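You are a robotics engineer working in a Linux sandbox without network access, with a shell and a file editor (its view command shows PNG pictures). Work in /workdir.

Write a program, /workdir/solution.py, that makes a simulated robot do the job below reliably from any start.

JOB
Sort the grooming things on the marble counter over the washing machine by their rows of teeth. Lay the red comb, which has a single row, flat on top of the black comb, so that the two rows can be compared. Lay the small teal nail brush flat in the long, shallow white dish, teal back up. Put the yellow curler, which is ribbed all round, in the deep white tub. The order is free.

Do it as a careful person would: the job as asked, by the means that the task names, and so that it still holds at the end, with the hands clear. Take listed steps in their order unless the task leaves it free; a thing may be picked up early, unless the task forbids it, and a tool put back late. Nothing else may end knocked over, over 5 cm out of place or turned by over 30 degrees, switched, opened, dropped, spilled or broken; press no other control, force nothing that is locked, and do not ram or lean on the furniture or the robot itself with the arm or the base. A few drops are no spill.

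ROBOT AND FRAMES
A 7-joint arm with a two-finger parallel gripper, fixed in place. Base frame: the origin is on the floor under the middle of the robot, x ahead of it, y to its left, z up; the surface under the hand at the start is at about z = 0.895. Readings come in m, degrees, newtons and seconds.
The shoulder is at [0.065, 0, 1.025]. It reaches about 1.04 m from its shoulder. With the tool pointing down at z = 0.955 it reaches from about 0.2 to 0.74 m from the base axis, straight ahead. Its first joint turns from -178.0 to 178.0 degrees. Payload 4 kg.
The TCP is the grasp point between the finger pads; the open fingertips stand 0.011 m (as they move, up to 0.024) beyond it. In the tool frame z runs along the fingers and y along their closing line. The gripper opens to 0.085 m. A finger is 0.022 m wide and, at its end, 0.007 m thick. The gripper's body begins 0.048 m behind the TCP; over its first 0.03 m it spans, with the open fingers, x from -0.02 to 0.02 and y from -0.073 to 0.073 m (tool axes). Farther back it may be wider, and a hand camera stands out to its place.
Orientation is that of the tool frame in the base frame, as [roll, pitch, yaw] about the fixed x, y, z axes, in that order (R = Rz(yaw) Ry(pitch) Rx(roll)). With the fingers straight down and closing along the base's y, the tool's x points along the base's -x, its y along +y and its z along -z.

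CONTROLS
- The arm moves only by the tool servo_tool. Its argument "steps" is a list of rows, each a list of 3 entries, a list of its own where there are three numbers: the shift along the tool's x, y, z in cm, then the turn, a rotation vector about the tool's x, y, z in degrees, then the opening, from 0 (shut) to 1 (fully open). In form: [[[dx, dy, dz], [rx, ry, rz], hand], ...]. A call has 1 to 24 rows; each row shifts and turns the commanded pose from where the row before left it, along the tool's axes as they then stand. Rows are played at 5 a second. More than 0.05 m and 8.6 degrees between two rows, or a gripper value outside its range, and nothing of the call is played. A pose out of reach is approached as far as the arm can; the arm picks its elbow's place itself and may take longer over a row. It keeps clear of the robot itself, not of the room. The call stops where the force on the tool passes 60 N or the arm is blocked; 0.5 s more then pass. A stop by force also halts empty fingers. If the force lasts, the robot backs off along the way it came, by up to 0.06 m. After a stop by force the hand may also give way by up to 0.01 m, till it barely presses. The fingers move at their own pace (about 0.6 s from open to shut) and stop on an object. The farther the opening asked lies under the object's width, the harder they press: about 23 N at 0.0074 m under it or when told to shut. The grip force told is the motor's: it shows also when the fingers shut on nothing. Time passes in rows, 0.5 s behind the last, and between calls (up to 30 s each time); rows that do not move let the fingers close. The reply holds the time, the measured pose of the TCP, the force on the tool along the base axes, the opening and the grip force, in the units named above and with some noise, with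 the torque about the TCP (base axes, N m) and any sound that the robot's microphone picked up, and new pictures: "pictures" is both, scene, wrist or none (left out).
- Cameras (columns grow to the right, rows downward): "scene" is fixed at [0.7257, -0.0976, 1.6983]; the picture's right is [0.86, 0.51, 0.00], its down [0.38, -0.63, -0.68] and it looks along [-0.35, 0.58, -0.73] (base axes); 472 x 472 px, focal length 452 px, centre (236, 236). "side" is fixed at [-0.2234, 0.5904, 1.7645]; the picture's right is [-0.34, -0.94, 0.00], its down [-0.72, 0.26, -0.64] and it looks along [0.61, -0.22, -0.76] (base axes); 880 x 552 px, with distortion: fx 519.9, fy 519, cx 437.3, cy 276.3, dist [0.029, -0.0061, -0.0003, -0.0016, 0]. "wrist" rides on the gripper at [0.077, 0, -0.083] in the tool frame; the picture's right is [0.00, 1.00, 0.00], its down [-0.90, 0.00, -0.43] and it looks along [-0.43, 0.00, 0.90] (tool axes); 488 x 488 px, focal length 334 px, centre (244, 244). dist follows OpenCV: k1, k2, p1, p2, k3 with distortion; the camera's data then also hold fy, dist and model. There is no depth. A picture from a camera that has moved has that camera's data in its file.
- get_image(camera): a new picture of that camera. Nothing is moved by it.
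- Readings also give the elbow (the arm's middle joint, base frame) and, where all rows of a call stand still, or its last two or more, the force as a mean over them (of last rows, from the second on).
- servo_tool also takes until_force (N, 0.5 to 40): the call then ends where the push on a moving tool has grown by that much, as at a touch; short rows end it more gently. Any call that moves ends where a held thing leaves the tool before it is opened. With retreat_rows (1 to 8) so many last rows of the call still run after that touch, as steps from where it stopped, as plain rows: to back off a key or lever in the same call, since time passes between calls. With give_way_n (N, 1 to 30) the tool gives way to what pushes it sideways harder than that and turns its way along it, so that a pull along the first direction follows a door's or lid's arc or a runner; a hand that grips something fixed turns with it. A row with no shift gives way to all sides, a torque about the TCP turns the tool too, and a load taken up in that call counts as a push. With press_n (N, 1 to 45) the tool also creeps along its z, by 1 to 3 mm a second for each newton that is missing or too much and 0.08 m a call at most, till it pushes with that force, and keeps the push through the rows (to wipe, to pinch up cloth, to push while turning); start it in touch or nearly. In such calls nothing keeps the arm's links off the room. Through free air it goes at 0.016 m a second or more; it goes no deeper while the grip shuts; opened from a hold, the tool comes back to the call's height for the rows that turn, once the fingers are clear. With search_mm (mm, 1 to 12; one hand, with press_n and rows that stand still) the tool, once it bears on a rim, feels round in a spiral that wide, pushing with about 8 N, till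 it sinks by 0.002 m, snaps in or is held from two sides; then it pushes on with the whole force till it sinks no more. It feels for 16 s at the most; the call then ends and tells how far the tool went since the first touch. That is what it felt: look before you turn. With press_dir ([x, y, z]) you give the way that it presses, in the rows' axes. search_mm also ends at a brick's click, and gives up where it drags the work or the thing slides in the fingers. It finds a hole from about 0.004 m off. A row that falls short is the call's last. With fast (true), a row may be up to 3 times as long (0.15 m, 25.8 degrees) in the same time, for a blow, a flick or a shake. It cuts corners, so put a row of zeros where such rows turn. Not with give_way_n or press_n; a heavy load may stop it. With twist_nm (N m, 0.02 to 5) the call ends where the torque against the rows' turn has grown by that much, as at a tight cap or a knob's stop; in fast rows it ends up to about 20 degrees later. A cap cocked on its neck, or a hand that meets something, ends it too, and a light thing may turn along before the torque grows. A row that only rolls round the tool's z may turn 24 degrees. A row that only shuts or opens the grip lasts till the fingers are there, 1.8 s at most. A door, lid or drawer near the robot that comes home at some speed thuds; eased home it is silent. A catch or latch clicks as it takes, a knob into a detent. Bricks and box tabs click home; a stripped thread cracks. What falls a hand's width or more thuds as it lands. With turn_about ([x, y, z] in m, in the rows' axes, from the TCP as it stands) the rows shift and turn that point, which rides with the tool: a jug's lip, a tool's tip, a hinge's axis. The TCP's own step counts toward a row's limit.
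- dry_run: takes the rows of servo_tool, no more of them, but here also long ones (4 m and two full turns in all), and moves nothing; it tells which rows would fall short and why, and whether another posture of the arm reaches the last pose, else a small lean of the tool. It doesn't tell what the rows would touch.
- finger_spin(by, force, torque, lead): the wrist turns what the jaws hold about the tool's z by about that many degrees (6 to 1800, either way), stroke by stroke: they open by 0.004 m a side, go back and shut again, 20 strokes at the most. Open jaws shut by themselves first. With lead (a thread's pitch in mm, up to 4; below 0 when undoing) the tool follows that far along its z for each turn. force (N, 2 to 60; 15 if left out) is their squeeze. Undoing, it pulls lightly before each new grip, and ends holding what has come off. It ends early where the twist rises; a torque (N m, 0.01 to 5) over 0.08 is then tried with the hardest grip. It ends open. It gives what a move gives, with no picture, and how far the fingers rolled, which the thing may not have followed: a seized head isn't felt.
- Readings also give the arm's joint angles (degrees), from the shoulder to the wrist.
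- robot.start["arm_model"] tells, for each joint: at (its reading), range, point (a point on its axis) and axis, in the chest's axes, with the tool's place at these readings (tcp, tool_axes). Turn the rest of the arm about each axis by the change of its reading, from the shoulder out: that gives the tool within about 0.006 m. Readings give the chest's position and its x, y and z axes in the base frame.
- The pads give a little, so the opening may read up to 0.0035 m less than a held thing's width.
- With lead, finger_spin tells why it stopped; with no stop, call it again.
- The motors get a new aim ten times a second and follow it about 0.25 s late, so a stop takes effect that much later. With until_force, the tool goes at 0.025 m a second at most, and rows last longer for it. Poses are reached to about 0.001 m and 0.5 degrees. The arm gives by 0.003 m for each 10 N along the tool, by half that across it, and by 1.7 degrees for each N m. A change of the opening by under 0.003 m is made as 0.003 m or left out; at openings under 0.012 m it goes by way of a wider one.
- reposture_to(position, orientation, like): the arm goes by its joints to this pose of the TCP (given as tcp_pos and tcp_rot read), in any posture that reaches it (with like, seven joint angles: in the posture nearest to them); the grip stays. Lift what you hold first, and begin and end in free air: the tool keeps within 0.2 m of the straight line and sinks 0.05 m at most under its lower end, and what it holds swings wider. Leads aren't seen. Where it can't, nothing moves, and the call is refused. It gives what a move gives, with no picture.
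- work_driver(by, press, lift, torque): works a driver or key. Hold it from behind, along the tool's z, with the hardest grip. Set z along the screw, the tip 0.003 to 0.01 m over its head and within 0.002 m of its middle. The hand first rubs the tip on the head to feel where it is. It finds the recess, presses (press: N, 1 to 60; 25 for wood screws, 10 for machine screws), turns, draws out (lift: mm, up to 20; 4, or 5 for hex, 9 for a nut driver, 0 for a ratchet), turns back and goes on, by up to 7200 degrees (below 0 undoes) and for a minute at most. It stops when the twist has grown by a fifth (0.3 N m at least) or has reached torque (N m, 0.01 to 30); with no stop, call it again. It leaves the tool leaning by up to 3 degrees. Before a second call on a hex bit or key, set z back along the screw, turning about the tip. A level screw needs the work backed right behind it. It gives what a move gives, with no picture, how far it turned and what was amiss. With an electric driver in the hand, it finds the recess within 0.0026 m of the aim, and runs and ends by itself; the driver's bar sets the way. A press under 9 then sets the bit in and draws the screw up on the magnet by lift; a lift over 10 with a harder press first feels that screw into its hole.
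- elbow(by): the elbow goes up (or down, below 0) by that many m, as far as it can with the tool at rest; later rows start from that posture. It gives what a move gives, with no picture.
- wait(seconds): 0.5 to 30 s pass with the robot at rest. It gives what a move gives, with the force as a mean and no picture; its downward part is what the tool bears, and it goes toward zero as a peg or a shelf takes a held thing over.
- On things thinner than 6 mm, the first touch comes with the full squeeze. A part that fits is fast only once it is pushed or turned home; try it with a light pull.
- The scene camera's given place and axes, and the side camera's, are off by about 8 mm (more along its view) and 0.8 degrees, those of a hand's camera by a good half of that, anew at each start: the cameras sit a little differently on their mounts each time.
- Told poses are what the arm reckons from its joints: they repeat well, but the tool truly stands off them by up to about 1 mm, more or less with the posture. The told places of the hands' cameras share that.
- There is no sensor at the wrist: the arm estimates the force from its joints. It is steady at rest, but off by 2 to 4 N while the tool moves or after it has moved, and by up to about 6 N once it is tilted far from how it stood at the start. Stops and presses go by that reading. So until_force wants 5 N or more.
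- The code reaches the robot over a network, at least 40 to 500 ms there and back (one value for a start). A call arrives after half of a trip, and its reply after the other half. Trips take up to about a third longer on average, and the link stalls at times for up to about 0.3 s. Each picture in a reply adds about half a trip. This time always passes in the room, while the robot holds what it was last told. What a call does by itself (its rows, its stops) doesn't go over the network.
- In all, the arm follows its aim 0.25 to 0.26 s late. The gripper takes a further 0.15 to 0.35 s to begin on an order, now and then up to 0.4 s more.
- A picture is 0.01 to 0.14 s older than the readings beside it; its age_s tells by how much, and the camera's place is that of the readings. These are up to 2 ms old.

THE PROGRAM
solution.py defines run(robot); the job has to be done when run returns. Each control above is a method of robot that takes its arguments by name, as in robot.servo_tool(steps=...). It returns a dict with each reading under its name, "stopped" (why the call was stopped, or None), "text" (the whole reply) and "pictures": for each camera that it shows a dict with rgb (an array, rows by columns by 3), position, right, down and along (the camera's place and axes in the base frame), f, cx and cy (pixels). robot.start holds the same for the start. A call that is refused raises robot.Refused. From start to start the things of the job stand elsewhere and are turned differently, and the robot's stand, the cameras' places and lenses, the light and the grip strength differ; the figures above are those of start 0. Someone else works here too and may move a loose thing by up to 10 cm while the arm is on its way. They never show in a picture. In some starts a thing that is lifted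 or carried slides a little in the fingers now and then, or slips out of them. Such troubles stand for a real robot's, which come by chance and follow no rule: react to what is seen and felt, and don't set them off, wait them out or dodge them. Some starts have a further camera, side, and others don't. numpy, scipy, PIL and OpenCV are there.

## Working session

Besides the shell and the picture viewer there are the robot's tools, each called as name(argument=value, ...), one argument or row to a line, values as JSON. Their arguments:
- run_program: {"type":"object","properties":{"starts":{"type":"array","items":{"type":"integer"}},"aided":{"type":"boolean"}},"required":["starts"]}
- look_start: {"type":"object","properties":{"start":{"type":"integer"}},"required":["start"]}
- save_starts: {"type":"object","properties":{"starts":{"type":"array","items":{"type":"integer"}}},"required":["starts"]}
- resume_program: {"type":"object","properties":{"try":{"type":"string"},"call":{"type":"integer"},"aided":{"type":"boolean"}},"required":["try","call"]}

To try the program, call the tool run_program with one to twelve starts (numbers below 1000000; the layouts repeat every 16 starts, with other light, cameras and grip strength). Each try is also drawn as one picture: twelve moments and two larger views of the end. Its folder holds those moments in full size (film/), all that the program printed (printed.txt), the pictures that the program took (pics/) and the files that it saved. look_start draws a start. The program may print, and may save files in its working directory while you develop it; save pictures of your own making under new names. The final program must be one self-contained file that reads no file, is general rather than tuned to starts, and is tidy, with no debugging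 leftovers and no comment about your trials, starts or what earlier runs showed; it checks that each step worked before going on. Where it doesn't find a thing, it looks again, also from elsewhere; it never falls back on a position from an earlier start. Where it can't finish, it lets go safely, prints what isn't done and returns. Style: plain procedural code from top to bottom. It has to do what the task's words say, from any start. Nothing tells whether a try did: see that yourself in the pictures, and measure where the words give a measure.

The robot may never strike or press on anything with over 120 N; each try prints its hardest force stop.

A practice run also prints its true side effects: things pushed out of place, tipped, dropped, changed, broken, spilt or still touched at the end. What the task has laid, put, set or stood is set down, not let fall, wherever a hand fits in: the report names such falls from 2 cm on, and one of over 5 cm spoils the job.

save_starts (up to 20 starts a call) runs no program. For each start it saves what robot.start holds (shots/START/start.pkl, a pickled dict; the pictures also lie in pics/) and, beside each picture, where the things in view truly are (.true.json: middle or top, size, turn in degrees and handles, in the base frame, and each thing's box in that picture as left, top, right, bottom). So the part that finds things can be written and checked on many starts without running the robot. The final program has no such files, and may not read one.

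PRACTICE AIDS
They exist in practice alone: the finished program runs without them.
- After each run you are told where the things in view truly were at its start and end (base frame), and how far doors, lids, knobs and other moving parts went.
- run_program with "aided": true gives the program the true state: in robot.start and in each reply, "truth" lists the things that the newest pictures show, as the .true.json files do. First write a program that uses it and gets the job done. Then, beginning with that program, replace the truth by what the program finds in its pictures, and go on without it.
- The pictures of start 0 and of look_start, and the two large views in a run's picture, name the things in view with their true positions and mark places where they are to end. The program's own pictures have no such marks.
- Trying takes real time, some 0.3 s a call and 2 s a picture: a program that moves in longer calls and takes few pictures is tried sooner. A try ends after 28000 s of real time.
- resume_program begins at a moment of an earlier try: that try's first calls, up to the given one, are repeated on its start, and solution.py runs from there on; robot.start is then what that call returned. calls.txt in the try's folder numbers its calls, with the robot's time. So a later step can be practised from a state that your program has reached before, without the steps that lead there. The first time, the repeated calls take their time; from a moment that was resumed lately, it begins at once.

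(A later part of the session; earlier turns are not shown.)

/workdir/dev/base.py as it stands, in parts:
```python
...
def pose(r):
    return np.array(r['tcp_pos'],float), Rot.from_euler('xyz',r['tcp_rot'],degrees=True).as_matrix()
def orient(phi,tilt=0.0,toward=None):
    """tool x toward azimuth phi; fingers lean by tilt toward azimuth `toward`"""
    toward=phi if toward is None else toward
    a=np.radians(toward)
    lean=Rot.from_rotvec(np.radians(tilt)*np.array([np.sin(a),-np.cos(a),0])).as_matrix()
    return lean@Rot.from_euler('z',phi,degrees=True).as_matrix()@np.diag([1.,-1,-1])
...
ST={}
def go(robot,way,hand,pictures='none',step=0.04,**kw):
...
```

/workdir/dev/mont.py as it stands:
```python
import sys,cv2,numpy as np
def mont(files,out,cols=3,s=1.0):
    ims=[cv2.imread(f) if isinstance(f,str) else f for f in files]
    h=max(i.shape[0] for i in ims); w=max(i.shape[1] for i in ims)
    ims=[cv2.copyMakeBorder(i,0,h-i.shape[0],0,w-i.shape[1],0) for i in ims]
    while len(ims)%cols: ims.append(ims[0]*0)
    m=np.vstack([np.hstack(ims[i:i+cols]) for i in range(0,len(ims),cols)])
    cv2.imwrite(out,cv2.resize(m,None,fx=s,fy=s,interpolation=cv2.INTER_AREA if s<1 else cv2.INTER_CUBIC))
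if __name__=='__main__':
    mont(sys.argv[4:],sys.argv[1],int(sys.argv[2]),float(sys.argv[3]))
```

View /tmp/m.png

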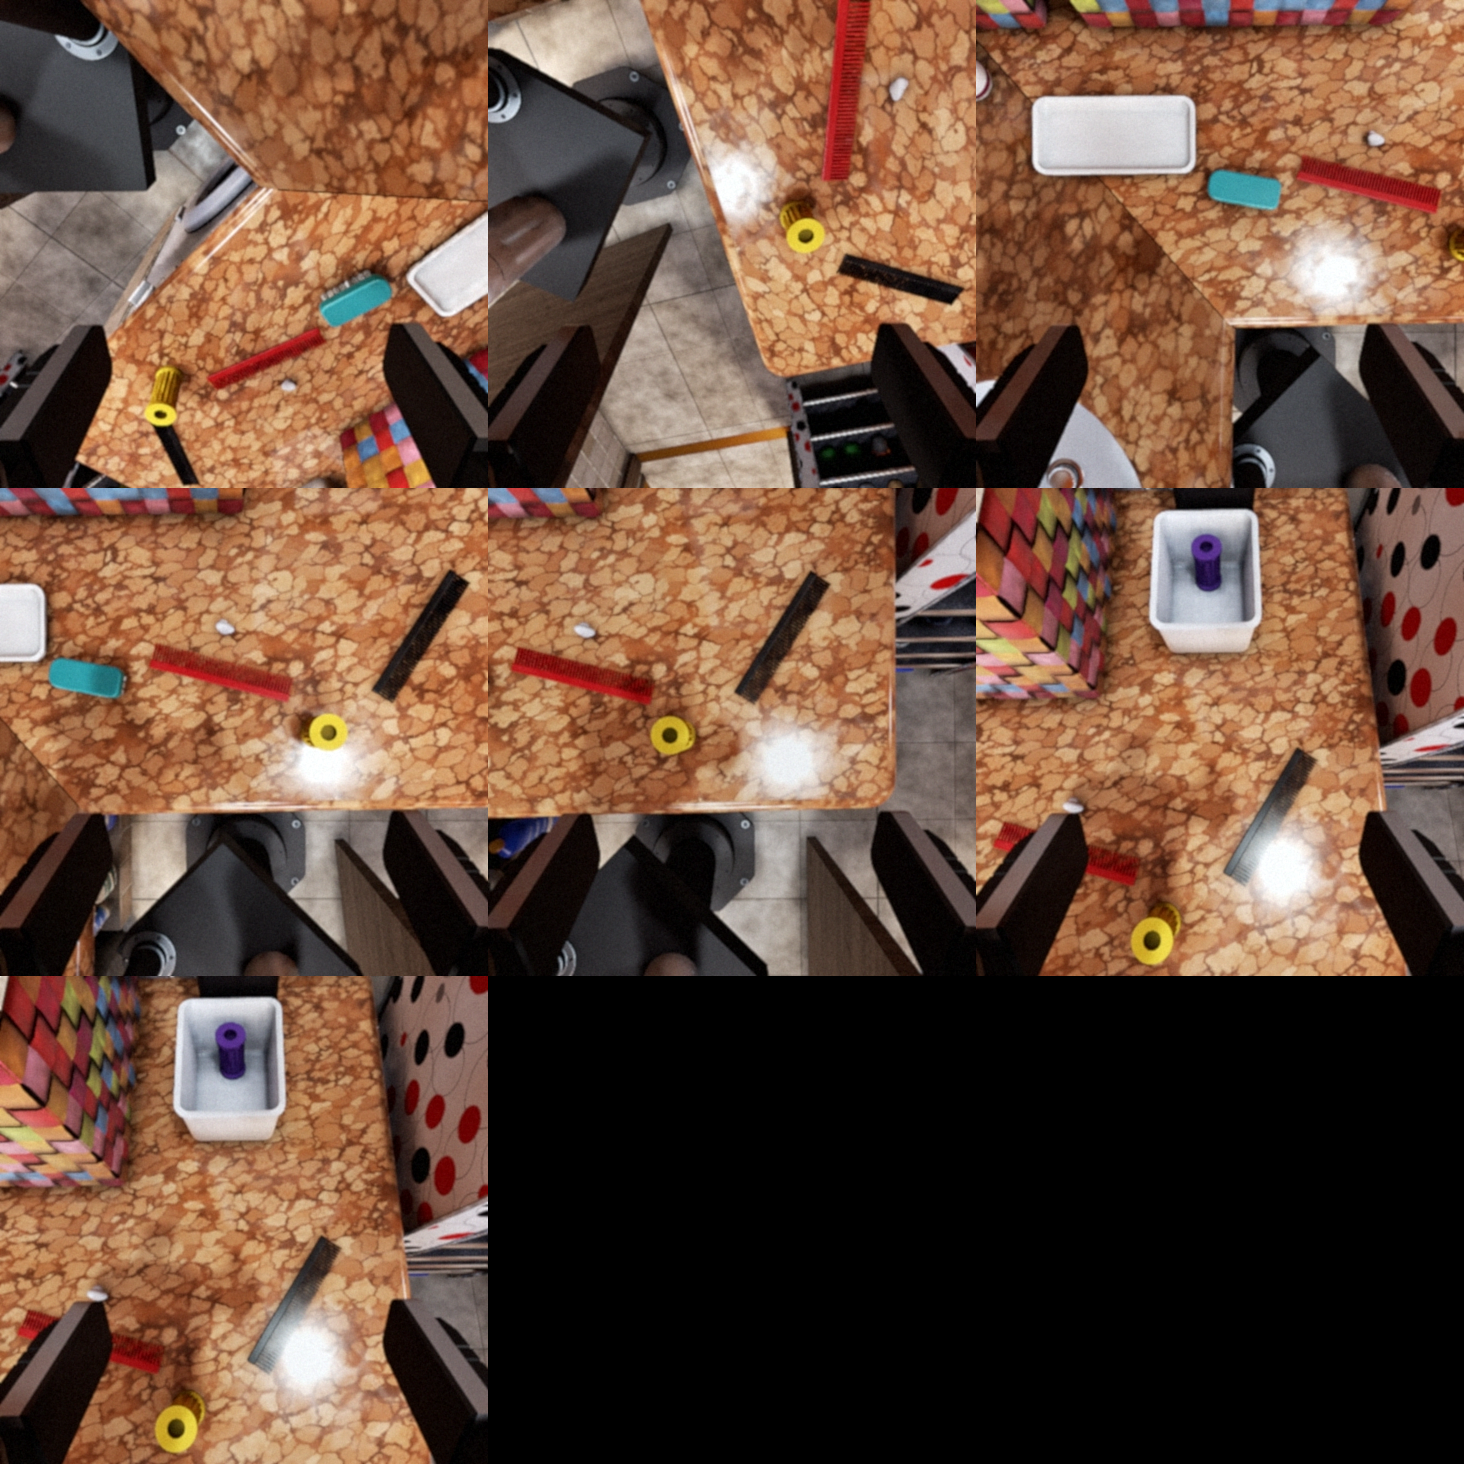

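View /workdir/runs/002_start9/film.png

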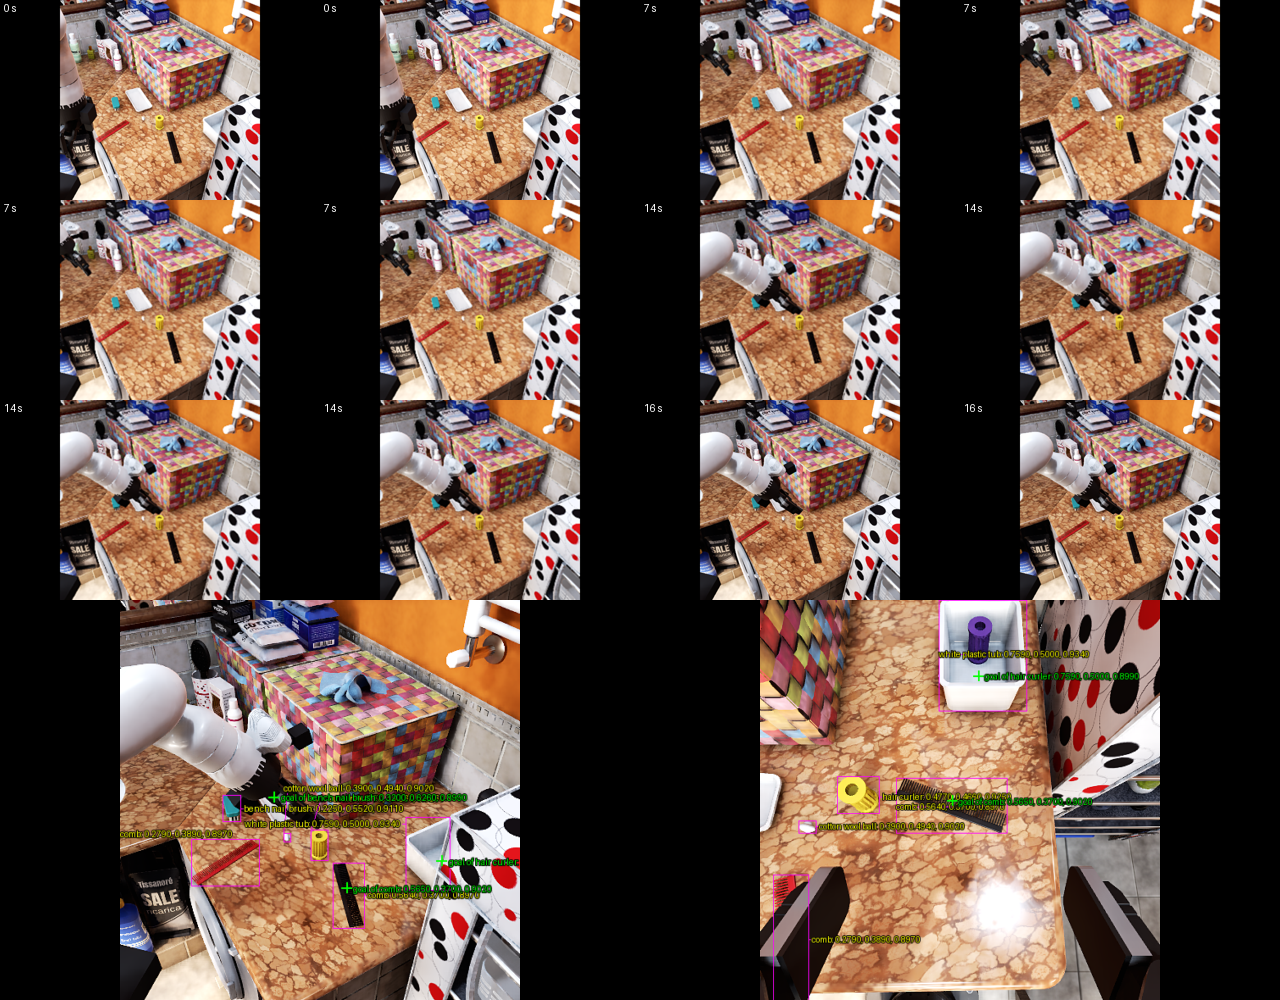

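```bash
cd /workdir; python3 -c "
import pickle,json,glob
for i in range(16):
    s=pickle.load(open(f'shots/{i}/start.pkl','rb'))
    print(i,s['tcp_pos'],s['joint angles'],s['elbow'])
for n in (0,9):
  for r in pickle.load(open(f'runs/002_start{n}/log.pkl','rb')):
    print(r['tcp_pos'],r['tcp_rot'],r['joint angles'],r['elbow'],r['stopped'],r['text'].split('\n')[0], r['pictures']['wrist']['age_s'])
"
```

```text
0 [0.0908, 0.365, 1.1645] [86.8, 7.2, 2.2, 77.0, -0.3, 95.7, 95.4] [0.068, 0.053, 1.442]
1 [0.2564, 0.2749, 1.1641] [53.3, 3.4, -1.0, 81.3, 0.1, 95.3, 125.6] [0.079, 0.0171, 1.4451]
2 [0.1475, 0.3459, 1.164] [76.1, 6.0, 0.5, 78.5, 0.0, 95.5, 104.5] [0.0761, 0.0409, 1.4431]
3 [0.1444, 0.3473, 1.1639] [76.6, 6.1, 0.6, 78.4, -0.1, 95.5, 104.0] [0.0748, 0.042, 1.443]
4 [0.3452, 0.3037, 1.1642] [46.7, 14.4, 0.2, 68.0, -0.1, 97.6, 133.5] [0.1359, 0.0731, 1.4319]
5 [0.3721, 0.0537, 1.1641] [110.0, -18.9, 75.5, 85.9, 18.4, 98.6, 147.5] [0.114, -0.1191, 1.4251]
6 [0.1132, 0.3588, 1.1639] [82.3, 6.7, 1.1, 77.6, -0.1, 95.6, 98.9] [0.0719, 0.048, 1.4429]
7 [0.4004, 0.245, 1.1643] [26.8, 15.4, -12.7, 67.1, 3.3, 97.7, 141.5] [0.161, 0.045, 1.4311]
8 [0.3511, 0.134, 1.247] [18.2, 3.9, -7.1, 65.3, 0.6, 110.9, 154.9] [0.088, 0.0041, 1.4451]
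9 [0.3696, 0.0683, 1.2221] [122.1, -22.5, 74.2, 73.6, 23.2, 111.2, 139.6] [0.151, -0.1261, 1.416]
10 [0.0267, 0.3753, 1.2056] [69.6, 12.3, -34.7, 65.5, 7.1, 104.2, 78.1] [0.0961, 0.078, 1.4369]
11 [0.2279, 0.2991, 1.1638] [60.1, 4.1, -0.3, 80.6, 0.0, 95.3, 119.5] [0.0799, 0.023, 1.4441]
12 [0.204, 0.316, 1.2055] [70.5, 5.5, 6.1, 71.4, -0.6, 103.2, 115.4] [0.079, 0.037, 1.444]
13 [0.2873, 0.2431, 1.1635] [45.4, 2.8, -1.4, 82.1, 0.1, 95.2, 133.1] [0.078, 0.011, 1.4451]
14 [0.3673, 0.0807, 1.1634] [111.5, -14.7, 78.1, 85.9, 14.5, 97.0, 148.0] [0.1069, -0.0899, 1.433]
15 [0.2041, 0.3157, 1.164] [65.6, 4.7, 0.4, 80.0, -0.1, 95.4, 114.9] [0.0791, 0.029, 1.444]
[0.2834, 0.2825, 1.1996] [-179.8, -0.2, 119.8] [66.0, 7.1, 17.9, 70.9, -2.4, 102.5, 71.0] [0.087, 0.0468, 1.4419] None t: 2.4 0.034
[0.1546, 0.4395, 1.1994] [179.8, -25.1, 45.2] [69.8, 5.7, -22.5, 78.2, 20.6, 79.4, -47.5] [0.0791, 0.0351, 1.444] None t: 6.5 0.029
[0.2968, 0.2954, 1.2004] [179.8, -25.1, 45.3] [-23.0, 30.4, -123.7, 90.1, 45.6, 90.1, -48.8] [0.2461, -0.096, 1.39] None t: 10.8 0.031
[0.4028, 0.1917, 1.2001] [179.9, -25.1, 44.9] [-34.8, 43.8, -129.1, 88.0, 53.1, 97.3, -34.6] [0.2871, -0.1771, 1.3319] None t: 13.0 0.051
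[0.4962, 0.2815, 1.1995] [-179.7, -39.6, 44.8] [-25.4, 47.7, -119.5, 88.0, 68.2, 80.8, -36.0] [0.3311, -0.146, 1.312] None t: 15.2 0.038
[0.2833, 0.2831, 1.1995] [179.9, 0.0, 119.8] [175.5, -13.2, 108.8, 72.1, 12.9, 103.1, 56.6] [0.151, 0.007, 1.4361] None t: 2.7 0.023
[0.1804, 0.4068, 1.2015] [177.3, -20.6, 60.7] [174.8, -5.0, 89.5, 81.6, 15.9, 80.6, -24.5] [0.0909, 0.0089, 1.4449] None t: 7.3 0.027
[0.2976, 0.2975, 1.2006] [-180.0, -24.8, 45.1] [139.6, -23.8, 51.9, 92.1, 35.0, 83.4, -40.1] [0.1911, -0.101, 1.412] None t: 9.9 0.041
[0.403, 0.1906, 1.1992] [-179.9, -25.3, 45.2] [132.1, -38.1, 51.7, 90.7, 43.4, 89.4, -26.8] [0.237, -0.1849, 1.3591] None t: 12.0 0.018
[0.4952, 0.2829, 1.2002] [179.9, -40.0, 45.0] [143.0, -39.3, 64.8, 91.1, 55.6, 69.5, -29.8] [0.2749, -0.15, 1.354] None t: 14.1 0.041
```

```bash
cd /workdir; cat >> dev/base.py <<'E'
SH=np.array([0.06,0,1.025])
def azim(p): return np.degrees(np.arctan2(p[1]-SH[1],p[0]-SH[0]))
def wrap(a): return (a+180)%360-180
def polar(az,r,z): return np.array([SH[0]+r*np.cos(np.radians(az)),r*np.sin(np.radians(az)),z])
def posture(p,R):
    w=p-0.3096*R[:,2]-SH
    az=np.arctan2(w[1],w[0]); r=np.hypot(w[0],w[1]); d=min(np.linalg.norm(w),0.734)
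    j4=np.arccos((d*d-0.4208**2-0.3143**2)/(2*0.4208*0.3143))
    j2=np.arctan2(r,w[2])-np.arctan2(0.3143*np.sin(j4),0.4208+0.3143*np.cos(j4))
    F=Rot.from_euler('ZY',[az,j2+j4]).as_matrix()
    a,b,c=Rot.from_matrix(F.T@R).as_euler('ZYZ',degrees=True)
    return [np.degrees(az),np.degrees(j2),0.0,np.degrees(j4),-a,b,wrap(180-c)]
def repo(robot,p,R):
    like=[float(x) for x in posture(p,R)]
    r=robot.reposture_to(position=list(map(float,p)),orientation=Rot.from_matrix(R).as_euler('xyz',degrees=True).tolist(),like=like)
    ST['r']=r
    print('repo t',r['t'],np.round(like),r['joint angles'],np.round((pose(r)[0]-p)*1000,1),r['stopped'])
    return r
def swing(p0,rel0,t0,p1,rel1,t1):
    n=max(1,int(abs(rel1-rel0)/40)+1); out=[]
    for k in range(1,n+1):
        s=k/n; p=p0+(p1-p0)*s
        out.append((p,orient(azim(p)+rel0+(rel1-rel0)*s,t0+(t1-t0)*s)))
    return out
E
cat > dev/e2.py <<'E'
def run(robot):
    ST['r']=robot.start
    log=[]
    T={}
    def note(r):
        log.append(r)
        cs=[t for t in r['truth'] if t['name']=='comb']
        if len(cs)==2: T['red'],T['black']=cs
        for t in r['truth']:
            if t['name']=='bench nail brush': T['brush']=t
            if t['name']=='hair curler' and t['foot_top_z'][0]<0.897: T['curler']=t
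            if t['name']=='wax disc dish' and 'top' in t: T['dish']=dict(t,centre=t['top'])
            if t['name']=='white plastic tub' and 'top' in t: T['tub']=dict(t,centre=t['top'])
    note(robot.start)
    p=polar(45,0.40,1.18)
    repo(robot,p,orient(45+100))
    note(go(robot,[(p,orient(145))],1.0,'wrist'))
    rel,tilt=100,0
    for az,r,z,rel1,t1 in [(70,0.48,1.30,0,18),(45,0.50,1.33,0,20),(25,0.50,1.33,0,22),(35,0.42,1.15,-80,0)]:
        q=polar(az,r,z)
        note(go(robot,swing(p,rel,tilt,q,rel1,t1),1.0,'wrist')); p,rel,tilt=q,rel1,t1
    for name in ['curler','black','red','brush','dish']:
        t=T[name]; q=np.array([*t['centre'][:2],1.03 if name=='curler' else 1.0])
        rel1=(t['yaw']-azim(q)+90)%180-90
        way=swing(p+[0,0,.02],rel,tilt,q+[0,0,.02],rel1,0)+[(q,orient(azim(q)+rel1))]
        note(go(robot,way,0.55,'wrist')); p,rel,tilt=q,rel1,0
    pickle.dump(log,open('log.pkl','wb'))
E
cat dev/base.py dev/e2.py > solution.py
python3 -c "
exec(open('dev/base.py').read())
s=pickle.load(open('shots/0/start.pkl','rb')); print(np.round(posture(*pose(s)),1),s['joint angles'])
for r in pickle.load(open('runs/002_start0/log.pkl','rb')): print(np.round(posture(*pose(r)),1),r['joint angles'])
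for az,r,z,rel1,t1 in [(45,.4,1.18,100,0),(70,0.48,1.30,0,18),(45,0.50,1.33,0,20),(25,0.50,1.33,0,22),(35,0.42,1.15,-80,0)]: print(np.round(posture(polar(az,r,z),orient(az+rel1,t1))))
"
```

```text
[85.2  7.2  0.  77.  -0.  95.7 94.9] [86.8, 7.2, 2.2, 77.0, -0.3, 95.7, 95.4]
[ 51.4   7.3   0.   70.4  -0.3 102.4  68.3] [66.0, 7.1, 17.9, 70.9, -2.4, 102.5, 71.0]
[ 89.8   4.7   0.   78.8  17.8  78.7 -45.4] [69.8, 5.7, -22.5, 78.2, 20.6, 79.4, -47.5]
[54.7 -8.6  0.  91.4  4.4 72.5 -9.8] [-23.0, 30.4, -123.7, 90.1, 45.6, 90.1, -48.8]
[21.7 -6.   0.  89.2 -9.9 73.6 24. ] [-34.8, 43.8, -129.1, 88.0, 53.1, 97.3, -34.6]
[ 25.4   2.    0.   89.3 -16.   51.8  25.2] [-25.4, 47.7, -119.5, 88.0, 68.2, 80.8, -36.0]
[ 45.  12.   0.  68.  -0. 100. 100.]
[ 70.  16.   0.  42.  -0. 104.   0.]
[ 45.  22.   0.  28.  -0. 111.   0.]
[ 25.  19.   0.  33.  -0. 106.   0.]
[ 35.  15.   0.  70.  -0.  95. -80.]
```

```bash
cd /workdir; cat > dev/quiet.py <<'E'
_LOG=open('trace.txt','w')
def print(*a): _LOG.write(' '.join(map(str,a))+'\n'); _LOG.flush()
E
cat dev/quiet.py dev/base.py dev/e2.py > solution.py
```

```text
(no output)
```

run_program(
  starts=[1,2,5,9,12,15],
  aided=true,
)

```text
start 1: the program ran to its end; ended at 28 s after 11 calls; force stops 0; side effects: none; picture: runs/003_start1/film.png
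truly, at the start (base frame, m): comb middle [0.361, 0.348, 0.897], turned -104.0 degrees; comb middle [0.533, 0.326, 0.897], turned -101.0 degrees; bench nail brush middle [0.246, 0.441, 0.911], turned 70.0 degrees; wax disc dish top [0.199, 0.621, 0.899], turned -45.0 degrees; hair curler middle [0.436, 0.265, 0.925], turned -37.0 degrees; white plastic tub top [0.707, 0.481, 0.899], turned -45.0 degrees; cotton wool ball middle [0.355, 0.459, 0.902]; washing machine programme dial middle [0.304, 0.225, 0.757], turned to 0.0 degrees (shut 0.0, open 270.0); wax disc dish middle [0.199, 0.621, 0.901], turned -45.0 degrees
truly, at the end (base frame, m): comb middle [0.361, 0.348, 0.897], turned -104.0 degrees; comb middle [0.533, 0.326, 0.897], turned -101.0 degrees; bench nail brush middle [0.246, 0.441, 0.911], turned 70.0 degrees; wax disc dish top [0.199, 0.621, 0.899], turned -45.0 degrees; hair curler middle [0.436, 0.265, 0.925], turned -37.0 degrees; white plastic tub top [0.707, 0.481, 0.899], turned -45.0 degrees; wax disc dish middle [0.199, 0.621, 0.901], turned -45.0 degrees; cotton wool ball middle [0.355, 0.459, 0.902]; colour developer bottle middle [0.074, 0.84, 0.966], turned -25.0 degrees; right woven basket middle [0.447, 0.769, 1.02], turned -45.0 degrees; light blue cleaning cloth middle [0.436, 0.745, 1.171], its own corners [[0.411, 0.754, 1.155], [0.486, 0.694, 1.157], [0.528, 0.758, 1.155], [0.349, 0.837, 1.158]], 41% lying open; right woven basket lid middle [0.445, 0.768, 1.15], turned to -0.0 degrees (shut 0.0, open 92.0); hair colour box middle [0.007, 0.905, 0.972], turned -37.0 degrees; baby wipe pack middle [0.159, 0.937, 1.177], turned 47.0 degrees; left woven basket middle [0.169, 1.048, 1.02], turned -45.0 degrees
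truly, parts that move: washing machine programme dial turns from 0 (shut) to 270 (open) degrees: 0 at the start, 0 to 0 on the way, 0 at the end; right woven basket lid turns from 0 (shut) to 92 (open) degrees: -0 at the start, -0 to -0 on the way, -0 at the end; towel radiator return valve turns from 0 (shut) to 180 (open) degrees: 180 at the start, 180 to 180 on the way, 180 at the end

start 2: the program ran to its end; ended at 29 s after 11 calls; force stops 0; side effects: none; picture: runs/003_start2/film.png
truly, at the start (base frame, m): comb middle [0.179, 0.295, 0.897], turned 105.0 degrees; comb middle [0.424, 0.317, 0.897], turned -12.0 degrees; bench nail brush middle [0.213, 0.407, 0.911], turned -75.0 degrees; wax disc dish top [0.112, 0.566, 0.899], turned -45.0 degrees; hair curler middle [0.365, 0.233, 0.925], turned 83.0 degrees; white plastic tub top [0.62, 0.427, 0.899], turned -45.0 degrees; cotton wool ball middle [0.284, 0.388, 0.902]; wax disc dish middle [0.112, 0.566, 0.901], turned -45.0 degrees; light blue cleaning cloth middle [0.365, 0.675, 1.171], its own corners [[0.34, 0.683, 1.155], [0.415, 0.624, 1.157], [0.457, 0.688, 1.155], [0.278, 0.767, 1.158]], 41% lying open; right woven basket lid middle [0.374, 0.697, 1.15], turned to -0.0 degrees (shut 0.0, open 92.0)
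truly, at the end (base frame, m): comb middle [0.179, 0.295, 0.897], turned 105.0 degrees; comb middle [0.424, 0.317, 0.897], turned -12.0 degrees; bench nail brush middle [0.213, 0.407, 0.911], turned -75.0 degrees; wax disc dish top [0.112, 0.566, 0.899], turned -45.0 degrees; hair curler middle [0.365, 0.233, 0.925], turned 83.0 degrees; white plastic tub top [0.62, 0.427, 0.899], turned -45.0 degrees; wax disc dish middle [0.112, 0.566, 0.901], turned -45.0 degrees; colour developer bottle middle [0.003, 0.769, 0.966], turned -25.0 degrees; cotton wool ball middle [0.284, 0.388, 0.902]; right woven basket middle [0.376, 0.699, 1.02], turned -45.0 degrees; hair colour box middle [-0.064, 0.834, 0.972], turned -37.0 degrees; light blue cleaning cloth middle [0.365, 0.675, 1.171], its own corners [[0.34, 0.683, 1.155], [0.415, 0.624, 1.157], [0.457, 0.688, 1.155], [0.278, 0.767, 1.158]], 41% lying open; right woven basket lid middle [0.374, 0.697, 1.15], turned to -0.0 degrees (shut 0.0, open 92.0); baby wipe pack middle [0.088, 0.866, 1.177], turned 47.0 degrees; cotton wool pack middle [0.088, 0.866, 1.214], turned 42.0 degrees; left woven basket middle [0.098, 0.977, 1.02], turned -45.0 degrees
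truly, parts that move: right woven basket lid turns from 0 (shut) to 92 (open) degrees: -0 at the start, -0 to -0 on the way, -0 at the end; towel radiator return valve turns from 0 (shut) to 180 (open) degrees: 180 at the start, 180 to 180 on the way, 180 at the end

start 5: the program ran to its end; ended at 38 s after 12 calls; force stops 0; side effects: none; picture: runs/003_start5/film.png
truly, at the start (base frame, m): comb middle [0.345, 0.194, 0.897], turned -159.0 degrees; comb middle [0.499, 0.189, 0.897], turned -110.0 degrees; bench nail brush middle [0.111, 0.432, 0.911], turned 159.0 degrees; wax disc dish top [0.227, 0.552, 0.899], turned 155.0 degrees; hair curler middle [0.291, 0.393, 0.925], turned -43.0 degrees; washing machine programme dial middle [0.269, 0.19, 0.757], turned to 0.0 degrees (shut 0.0, open 270.0)
truly, at the end (base frame, m): comb middle [0.345, 0.194, 0.897], turned -159.0 degrees; comb middle [0.499, 0.189, 0.897], turned -110.0 degrees; bench nail brush middle [0.111, 0.432, 0.911], turned 159.0 degrees; wax disc dish top [0.227, 0.552, 0.899], turned 155.0 degrees; hair curler middle [0.291, 0.393, 0.925], turned -43.0 degrees; wax disc dish middle [0.227, 0.552, 0.901], turned 155.0 degrees; cotton wool ball middle [0.319, 0.424, 0.902]; right woven basket middle [0.411, 0.734, 1.02], turned -45.0 degrees; light blue cleaning cloth middle [0.4, 0.71, 1.171], its own corners [[0.376, 0.718, 1.155], [0.451, 0.659, 1.157], [0.492, 0.723, 1.155], [0.313, 0.802, 1.158]], 41% lying open; right woven basket lid middle [0.41, 0.733, 1.15], turned to -0.0 degrees (shut 0.0, open 92.0); colour developer bottle middle [0.038, 0.805, 0.966], turned -25.0 degrees; baby wipe pack middle [0.123, 0.902, 1.177], turned 47.0 degrees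; hair colour box middle [-0.029, 0.87, 0.972], turned -37.0 degrees; cotton wool pack middle [0.123, 0.902, 1.214], turned 42.0 degrees; washing machine programme dial middle [0.269, 0.19, 0.757], turned to 0.0 degrees (shut 0.0, open 270.0)
truly, parts that move: washing machine programme dial turns from 0 (shut) to 270 (open) degrees: 0 at the start, 0 to 0 on the way, 0 at the end; right woven basket lid turns from 0 (shut) to 92 (open) degrees: -0 at the start, -0 to -0 on the way, -0 at the end; towel radiator return valve turns from 0 (shut) to 180 (open) degrees: 180 at the start, 180 to 180 on the way, 180 at the end; dotted shoe rack clear flap turns from 0 (shut) to 170 (open) degrees: -0 at the start, -0 to -0 on the way, -0 at the end

start 9: the program ran to its end; ended at 36 s after 11 calls; force stops 0; side effects: none; picture: runs/003_start9/film.png
truly, at the start (base frame, m): comb middle [0.279, 0.389, 0.897], turned -120.0 degrees; comb middle [0.564, 0.37, 0.897], turned 115.0 degrees; bench nail brush middle [0.225, 0.552, 0.911], turned 122.0 degrees; wax disc dish top [0.32, 0.626, 0.899], turned -50.0 degrees; hair curler middle [0.477, 0.466, 0.925], turned -145.0 degrees; door thumb turn middle [0.195, -0.183, 1.007], turned to -0.0 degrees (shut 0.0, open 90.0)
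truly, at the end (base frame, m): comb middle [0.279, 0.389, 0.897], turned -120.0 degrees; comb middle [0.564, 0.37, 0.897], turned 115.0 degrees; bench nail brush middle [0.225, 0.552, 0.911], turned 122.0 degrees; wax disc dish top [0.32, 0.626, 0.899], turned -50.0 degrees; hair curler middle [0.477, 0.466, 0.925], turned -145.0 degrees; wax disc dish middle [0.32, 0.626, 0.901], turned -50.0 degrees; cotton wool ball middle [0.39, 0.494, 0.902]; right woven basket middle [0.482, 0.805, 1.02], turned -45.0 degrees; light blue cleaning cloth middle [0.471, 0.781, 1.171], its own corners [[0.446, 0.789, 1.155], [0.521, 0.73, 1.157], [0.563, 0.794, 1.155], [0.384, 0.873, 1.158]], 41% lying open; right woven basket lid middle [0.481, 0.803, 1.15], turned to -0.0 degrees (shut 0.0, open 92.0); colour developer bottle middle [0.109, 0.875, 0.966], turned -25.0 degrees; washing machine half load key middle [0.175, 0.432, 0.768], slid to -0.0 (shut 0.0, open 0.004); baby wipe pack middle [0.194, 0.972, 1.177], turned 47.0 degrees; cotton wool pack middle [0.194, 0.972, 1.214], turned 42.0 degrees; hair colour box middle [0.042, 0.94, 0.972], turned -37.0 degrees; washing machine programme dial middle [0.34, 0.261, 0.757], turned to 0.0 degrees (shut 0.0, open 270.0)
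truly, parts that move: door thumb turn turns from 0 (shut) to 90 (open) degrees: -0 at the start, -0 to -0 on the way, -0 at the end; washing machine programme dial turns from 0 (shut) to 270 (open) degrees: 0 at the start, 0 to 0 on the way, 0 at the end; towel radiator return valve turns from 0 (shut) to 180 (open) degrees: 180 at the start, 180 to 180 on the way, 180 at the end; right woven basket lid turns from 0 (shut) to 92 (open) degrees: -0 at the start, -0 to -0 on the way, -0 at the end; washing machine half load key slides from 0 (shut) to 4 (open) mm: -0 at the start, -0 to -0 on the way, -0 at the end

start 12: the program ran to its end; ended at 28 s after 11 calls; force stops 0; side effects: none; picture: runs/003_start12/film.png
truly, at the start (base frame, m): comb middle [0.317, 0.335, 0.897], turned -45.0 degrees; comb middle [0.422, 0.363, 0.897], turned -4.0 degrees; bench nail brush middle [0.161, 0.448, 0.911], turned 159.0 degrees; wax disc dish top [0.235, 0.556, 0.899], turned 136.0 degrees; hair curler middle [0.293, 0.266, 0.925], turned -163.0 degrees; white plastic tub top [0.725, 0.463, 0.899], turned -45.0 degrees; cotton wool ball middle [0.355, 0.459, 0.902]; wax disc dish middle [0.235, 0.556, 0.901], turned 136.0 degrees
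truly, at the end (base frame, m): comb middle [0.317, 0.335, 0.897], turned -45.0 degrees; comb middle [0.422, 0.363, 0.897], turned -4.0 degrees; bench nail brush middle [0.161, 0.448, 0.911], turned 159.0 degrees; wax disc dish top [0.235, 0.556, 0.899], turned 136.0 degrees; hair curler middle [0.293, 0.266, 0.925], turned -163.0 degrees; white plastic tub top [0.725, 0.463, 0.899], turned -45.0 degrees; wax disc dish middle [0.235, 0.556, 0.901], turned 136.0 degrees; cotton wool ball middle [0.355, 0.459, 0.902]; right woven basket middle [0.447, 0.769, 1.02], turned -45.0 degrees; light blue cleaning cloth middle [0.436, 0.745, 1.171], its own corners [[0.411, 0.754, 1.155], [0.486, 0.694, 1.157], [0.528, 0.758, 1.155], [0.349, 0.837, 1.158]], 41% lying open; colour developer bottle middle [0.074, 0.84, 0.966], turned -25.0 degrees; right woven basket lid middle [0.445, 0.768, 1.15], turned to -0.0 degrees (shut 0.0, open 92.0); washing machine programme dial middle [0.304, 0.225, 0.757], turned to 0.0 degrees (shut 0.0, open 270.0); hair colour box middle [0.007, 0.905, 0.972], turned -37.0 degrees; baby wipe pack middle [0.159, 0.937, 1.177], turned 47.0 degrees; cotton wool pack middle [0.159, 0.937, 1.214], turned 42.0 degrees
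truly, parts that move: washing machine programme dial turns from 0 (shut) to 270 (open) degrees: 0 at the start, 0 to 0 on the way, 0 at the end; right woven basket lid turns from 0 (shut) to 92 (open) degrees: -0 at the start, -0 to -0 on the way, -0 at the end; towel radiator return valve turns from 0 (shut) to 180 (open) degrees: 180 at the start, 180 to 180 on the way, 180 at the end

start 15: the program ran to its end; ended at 24 s after 11 calls; force stops 0; side effects: none; picture: runs/003_start15/film.png
truly, at the start (base frame, m): comb middle [0.264, 0.275, 0.897], turned -70.0 degrees; comb middle [0.53, 0.25, 0.897], turned -140.0 degrees; bench nail brush middle [0.092, 0.425, 0.911], turned -62.0 degrees; wax disc dish top [0.218, 0.512, 0.899], turned -41.0 degrees; hair curler middle [0.405, 0.238, 0.925], turned -168.0 degrees; white plastic tub top [0.693, 0.371, 0.899], turned -45.0 degrees; cotton wool ball middle [0.319, 0.424, 0.902]; wax disc dish middle [0.218, 0.512, 0.901], turned -41.0 degrees; washing machine half load key middle [0.104, 0.361, 0.768], slid to -0.0 (shut 0.0, open 0.004); washing machine power key middle [0.076, 0.389, 0.768], slid to -0.0 (shut 0.0, open 0.004); washing machine programme dial middle [0.269, 0.19, 0.757], turned to 0.0 degrees (shut 0.0, open 270.0); light blue cleaning cloth middle [0.4, 0.71, 1.171], its own corners [[0.376, 0.718, 1.155], [0.451, 0.659, 1.157], [0.492, 0.723, 1.155], [0.313, 0.802, 1.158]], 41% lying open
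truly, at the end (base frame, m): comb middle [0.264, 0.275, 0.897], turned -70.0 degrees; comb middle [0.53, 0.25, 0.897], turned -140.0 degrees; bench nail brush middle [0.092, 0.425, 0.911], turned -62.0 degrees; wax disc dish top [0.218, 0.512, 0.899], turned -41.0 degrees; hair curler middle [0.405, 0.238, 0.925], turned -168.0 degrees; white plastic tub top [0.693, 0.371, 0.899], turned -45.0 degrees; wax disc dish middle [0.218, 0.512, 0.901], turned -41.0 degrees; cotton wool ball middle [0.319, 0.424, 0.902]; right woven basket middle [0.411, 0.734, 1.02], turned -45.0 degrees; washing machine power key middle [0.076, 0.389, 0.768], slid to -0.0 (shut 0.0, open 0.004); washing machine half load key middle [0.104, 0.361, 0.768], slid to -0.0 (shut 0.0, open 0.004); washing machine soap drawer middle [0.016, 0.55, 0.777], slid to 0.0 (shut 0.0, open 0.15); light blue cleaning cloth middle [0.4, 0.71, 1.171], its own corners [[0.376, 0.718, 1.155], [0.451, 0.659, 1.157], [0.492, 0.723, 1.155], [0.313, 0.802, 1.158]], 41% lying open; right woven basket lid middle [0.41, 0.733, 1.15], turned to -0.0 degrees (shut 0.0, open 92.0); colour developer bottle middle [0.038, 0.805, 0.966], turned -25.0 degrees; washing machine programme dial middle [0.269, 0.19, 0.757], turned to 0.0 degrees (shut 0.0, open 270.0)
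truly, parts that move: washing machine half load key slides from 0 (shut) to 4 (open) mm: -0 at the start, -0 to -0 on the way, -0 at the end; washing machine power key slides from 0 (shut) to 4 (open) mm: -0 at the start, -0 to -0 on the way, -0 at the end; washing machine programme dial turns from 0 (shut) to 270 (open) degrees: 0 at the start, 0 to 0 on the way, 0 at the end; right woven basket lid turns from 0 (shut) to 92 (open) degrees: -0 at the start, -0 to -0 on the way, -0 at the end; towel radiator return valve turns from 0 (shut) to 180 (open) degrees: 180 at the start, 180 to 180 on the way, 180 at the end; dotted shoe rack clear flap turns from 0 (shut) to 170 (open) degrees: -0 at the start, -0 to -0 on the way, -0 at the end; washing machine soap drawer slides from 0 (shut) to 150 (open) mm: 0 at the start, 0 to 0 on the way, 0 at the end
```

```bash
cd /workdir; cat runs/003_start5/trace.txt runs/003_start12/trace.txt | cut -c1-170; python3 - <<'E'
import sys,pickle,cv2; sys.path.insert(0,'dev')
from mont import mont
ims=[]
for n in (2,5):
    L=pickle.load(open(f'runs/003_start{n}/log.pkl','rb'))
    ims+=[r['pictures']['wrist']['rgb'][...,::-1] for r in L[1:]]
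mont(ims,'/tmp/m.png',5,0.7)
E
```

```text
repo t 4.2 [ 45.  12.   0.  68.  -0. 100. 100.] [44.8, 12.5, -0.2, 67.7, 0.3, 99.9, 100.0] [ 0.3  0.3 -0.3] None
go t 5.2 err mm [-0.4 -0.5  0.7] deg 0.36 J [44.5, 12.2, -0.1, 67.9, -0.3, 99.8, 100.3] F [-1.9, -0.8, 1.5] gap 0.0851
go t 8.5 err mm [ 0.5  0.5 -1.1] deg 0.38 J [71.6, 16.3, 2.9, 42.0, -0.9, 103.9, 0.5] F [-0.7, -0.1, 0.4] gap 0.0851
go t 11.4 err mm [-0.7  1.3 -0.3] deg 0.19 J [48.8, 21.7, 10.2, 27.7, -5.8, 110.8, 2.2] F [-1.8, -0.1, 1.3] gap 0.0851
go t 13.3 err mm [0.3 0.1 0. ] deg 0.49 J [31.2, 18.7, 14.9, 33.6, -8.1, 106.1, 3.5] F [-1.9, -1.1, 0.9] gap 0.0851
go t 16.6 err mm [-0.5 -0.5  0.1] deg 0.41 J [53.4, 15.1, 26.1, 70.9, -6.2, 95.6, -73.9] F [-1.6, -1.4, 0.3] gap 0.0851
go t 24.9 err mm [-0.7  0.   0.7] deg 0.37 J [52.6, 21.4, -9.7, 83.1, 3.4, 75.6, 74.7] F [-0.7, -1.2, 1.8] gap 0.0472
go t 27.8 err mm [ 0.  -1.2  0.6] deg 0.28 J [30.4, 25.1, 11.2, 82.9, -4.8, 72.6, 51.0] F [-1.0, -1.4, 2.3] gap 0.0472
go t 30.5 err mm [-0.6 -0.1 -0.3] deg 0.25 J [46.9, 7.9, 14.5, 107.1, -2.0, 65.3, -10.5] F [-1.1, -1.2, 2.5] gap 0.0472
go t 35.6 err mm [0.6 0.2 0.2] deg 0.24 J [69.9, 20.9, -18.2, 90.6, 6.6, 69.6, 69.6] F [-1.8, -1.3, 2.0] gap 0.0472
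go t 37.7 err mm [0.8 0.9 1.4] deg 0.46 J [67.1, 39.7, -12.8, 58.4, 8.2, 82.3, 77.2] F [-0.2, -2.1, 2.8] gap 0.0472
repo t 2.0 [ 45.  12.   0.  68.  -0. 100. 100.] [44.7, 12.5, -0.1, 67.6, 0.0, 100.0, 100.1] [ 0.4 -0.3  0.1] None
go t 2.8 err mm [-0.2  0.7  0.2] deg 0.0 J [44.8, 12.5, -0.1, 67.6, 0.1, 100.0, 100.0] F [1.5, -0.6, 0.5] gap 0.0851
go t 5.8 err mm [-1.6 -0.6 -0.5] deg 0.3 J [71.7, 15.8, 2.6, 42.7, -0.7, 103.5, 0.4] F [0.0, 0.3, -0.6] gap 0.0851
go t 8.5 err mm [ 0.1  1.1 -0.9] deg 0.44 J [48.5, 21.6, 9.9, 27.9, -5.9, 110.7, 2.4] F [1.1, -0.7, 1.7] gap 0.0851
go t 11.1 err mm [ 0.7 -1.3  0.6] deg 0.37 J [31.2, 18.9, 14.9, 33.0, -7.8, 106.5, 3.0] F [-0.6, 0.2, 0.7] gap 0.0851
go t 14.2 err mm [-0.5  0.1 -0.4] deg 0.24 J [53.1, 15.1, 25.8, 71.0, -6.4, 95.5, -73.4] F [0.8, -0.7, 0.2] gap 0.0851
go t 17.1 err mm [-0.1  0.2  0.1] deg 0.17 J [58.2, 7.6, 11.0, 101.5, -1.5, 71.2, -29.9] F [-0.3, 0.7, 1.0] gap 0.0474
go t 18.9 err mm [ 0.7  0.1 -0.2] deg 0.22 J [55.1, 30.2, 17.5, 75.4, -9.2, 75.9, -41.6] F [0.5, -0.6, 1.1] gap 0.0474
go t 23.8 err mm [-0.6 -0.1  0.1] deg 0.32 J [42.8, 18.4, -13.0, 93.6, 4.6, 68.2, 78.1] F [0.5, 0.8, 0.6] gap 0.0474
go t 25.9 err mm [-0.8 -0.8 -0.5] deg 0.36 J [63.0, 24.4, -21.4, 86.1, 9.4, 71.4, 73.4] F [0.5, -0.5, 0.9] gap 0.0474
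go t 27.8 err mm [0.8 0.2 0.2] deg 0.1 J [66.0, 41.1, -14.4, 56.1, 9.4, 83.9, 58.0] F [0.8, 1.2, 0.6] gap 0.0474
```

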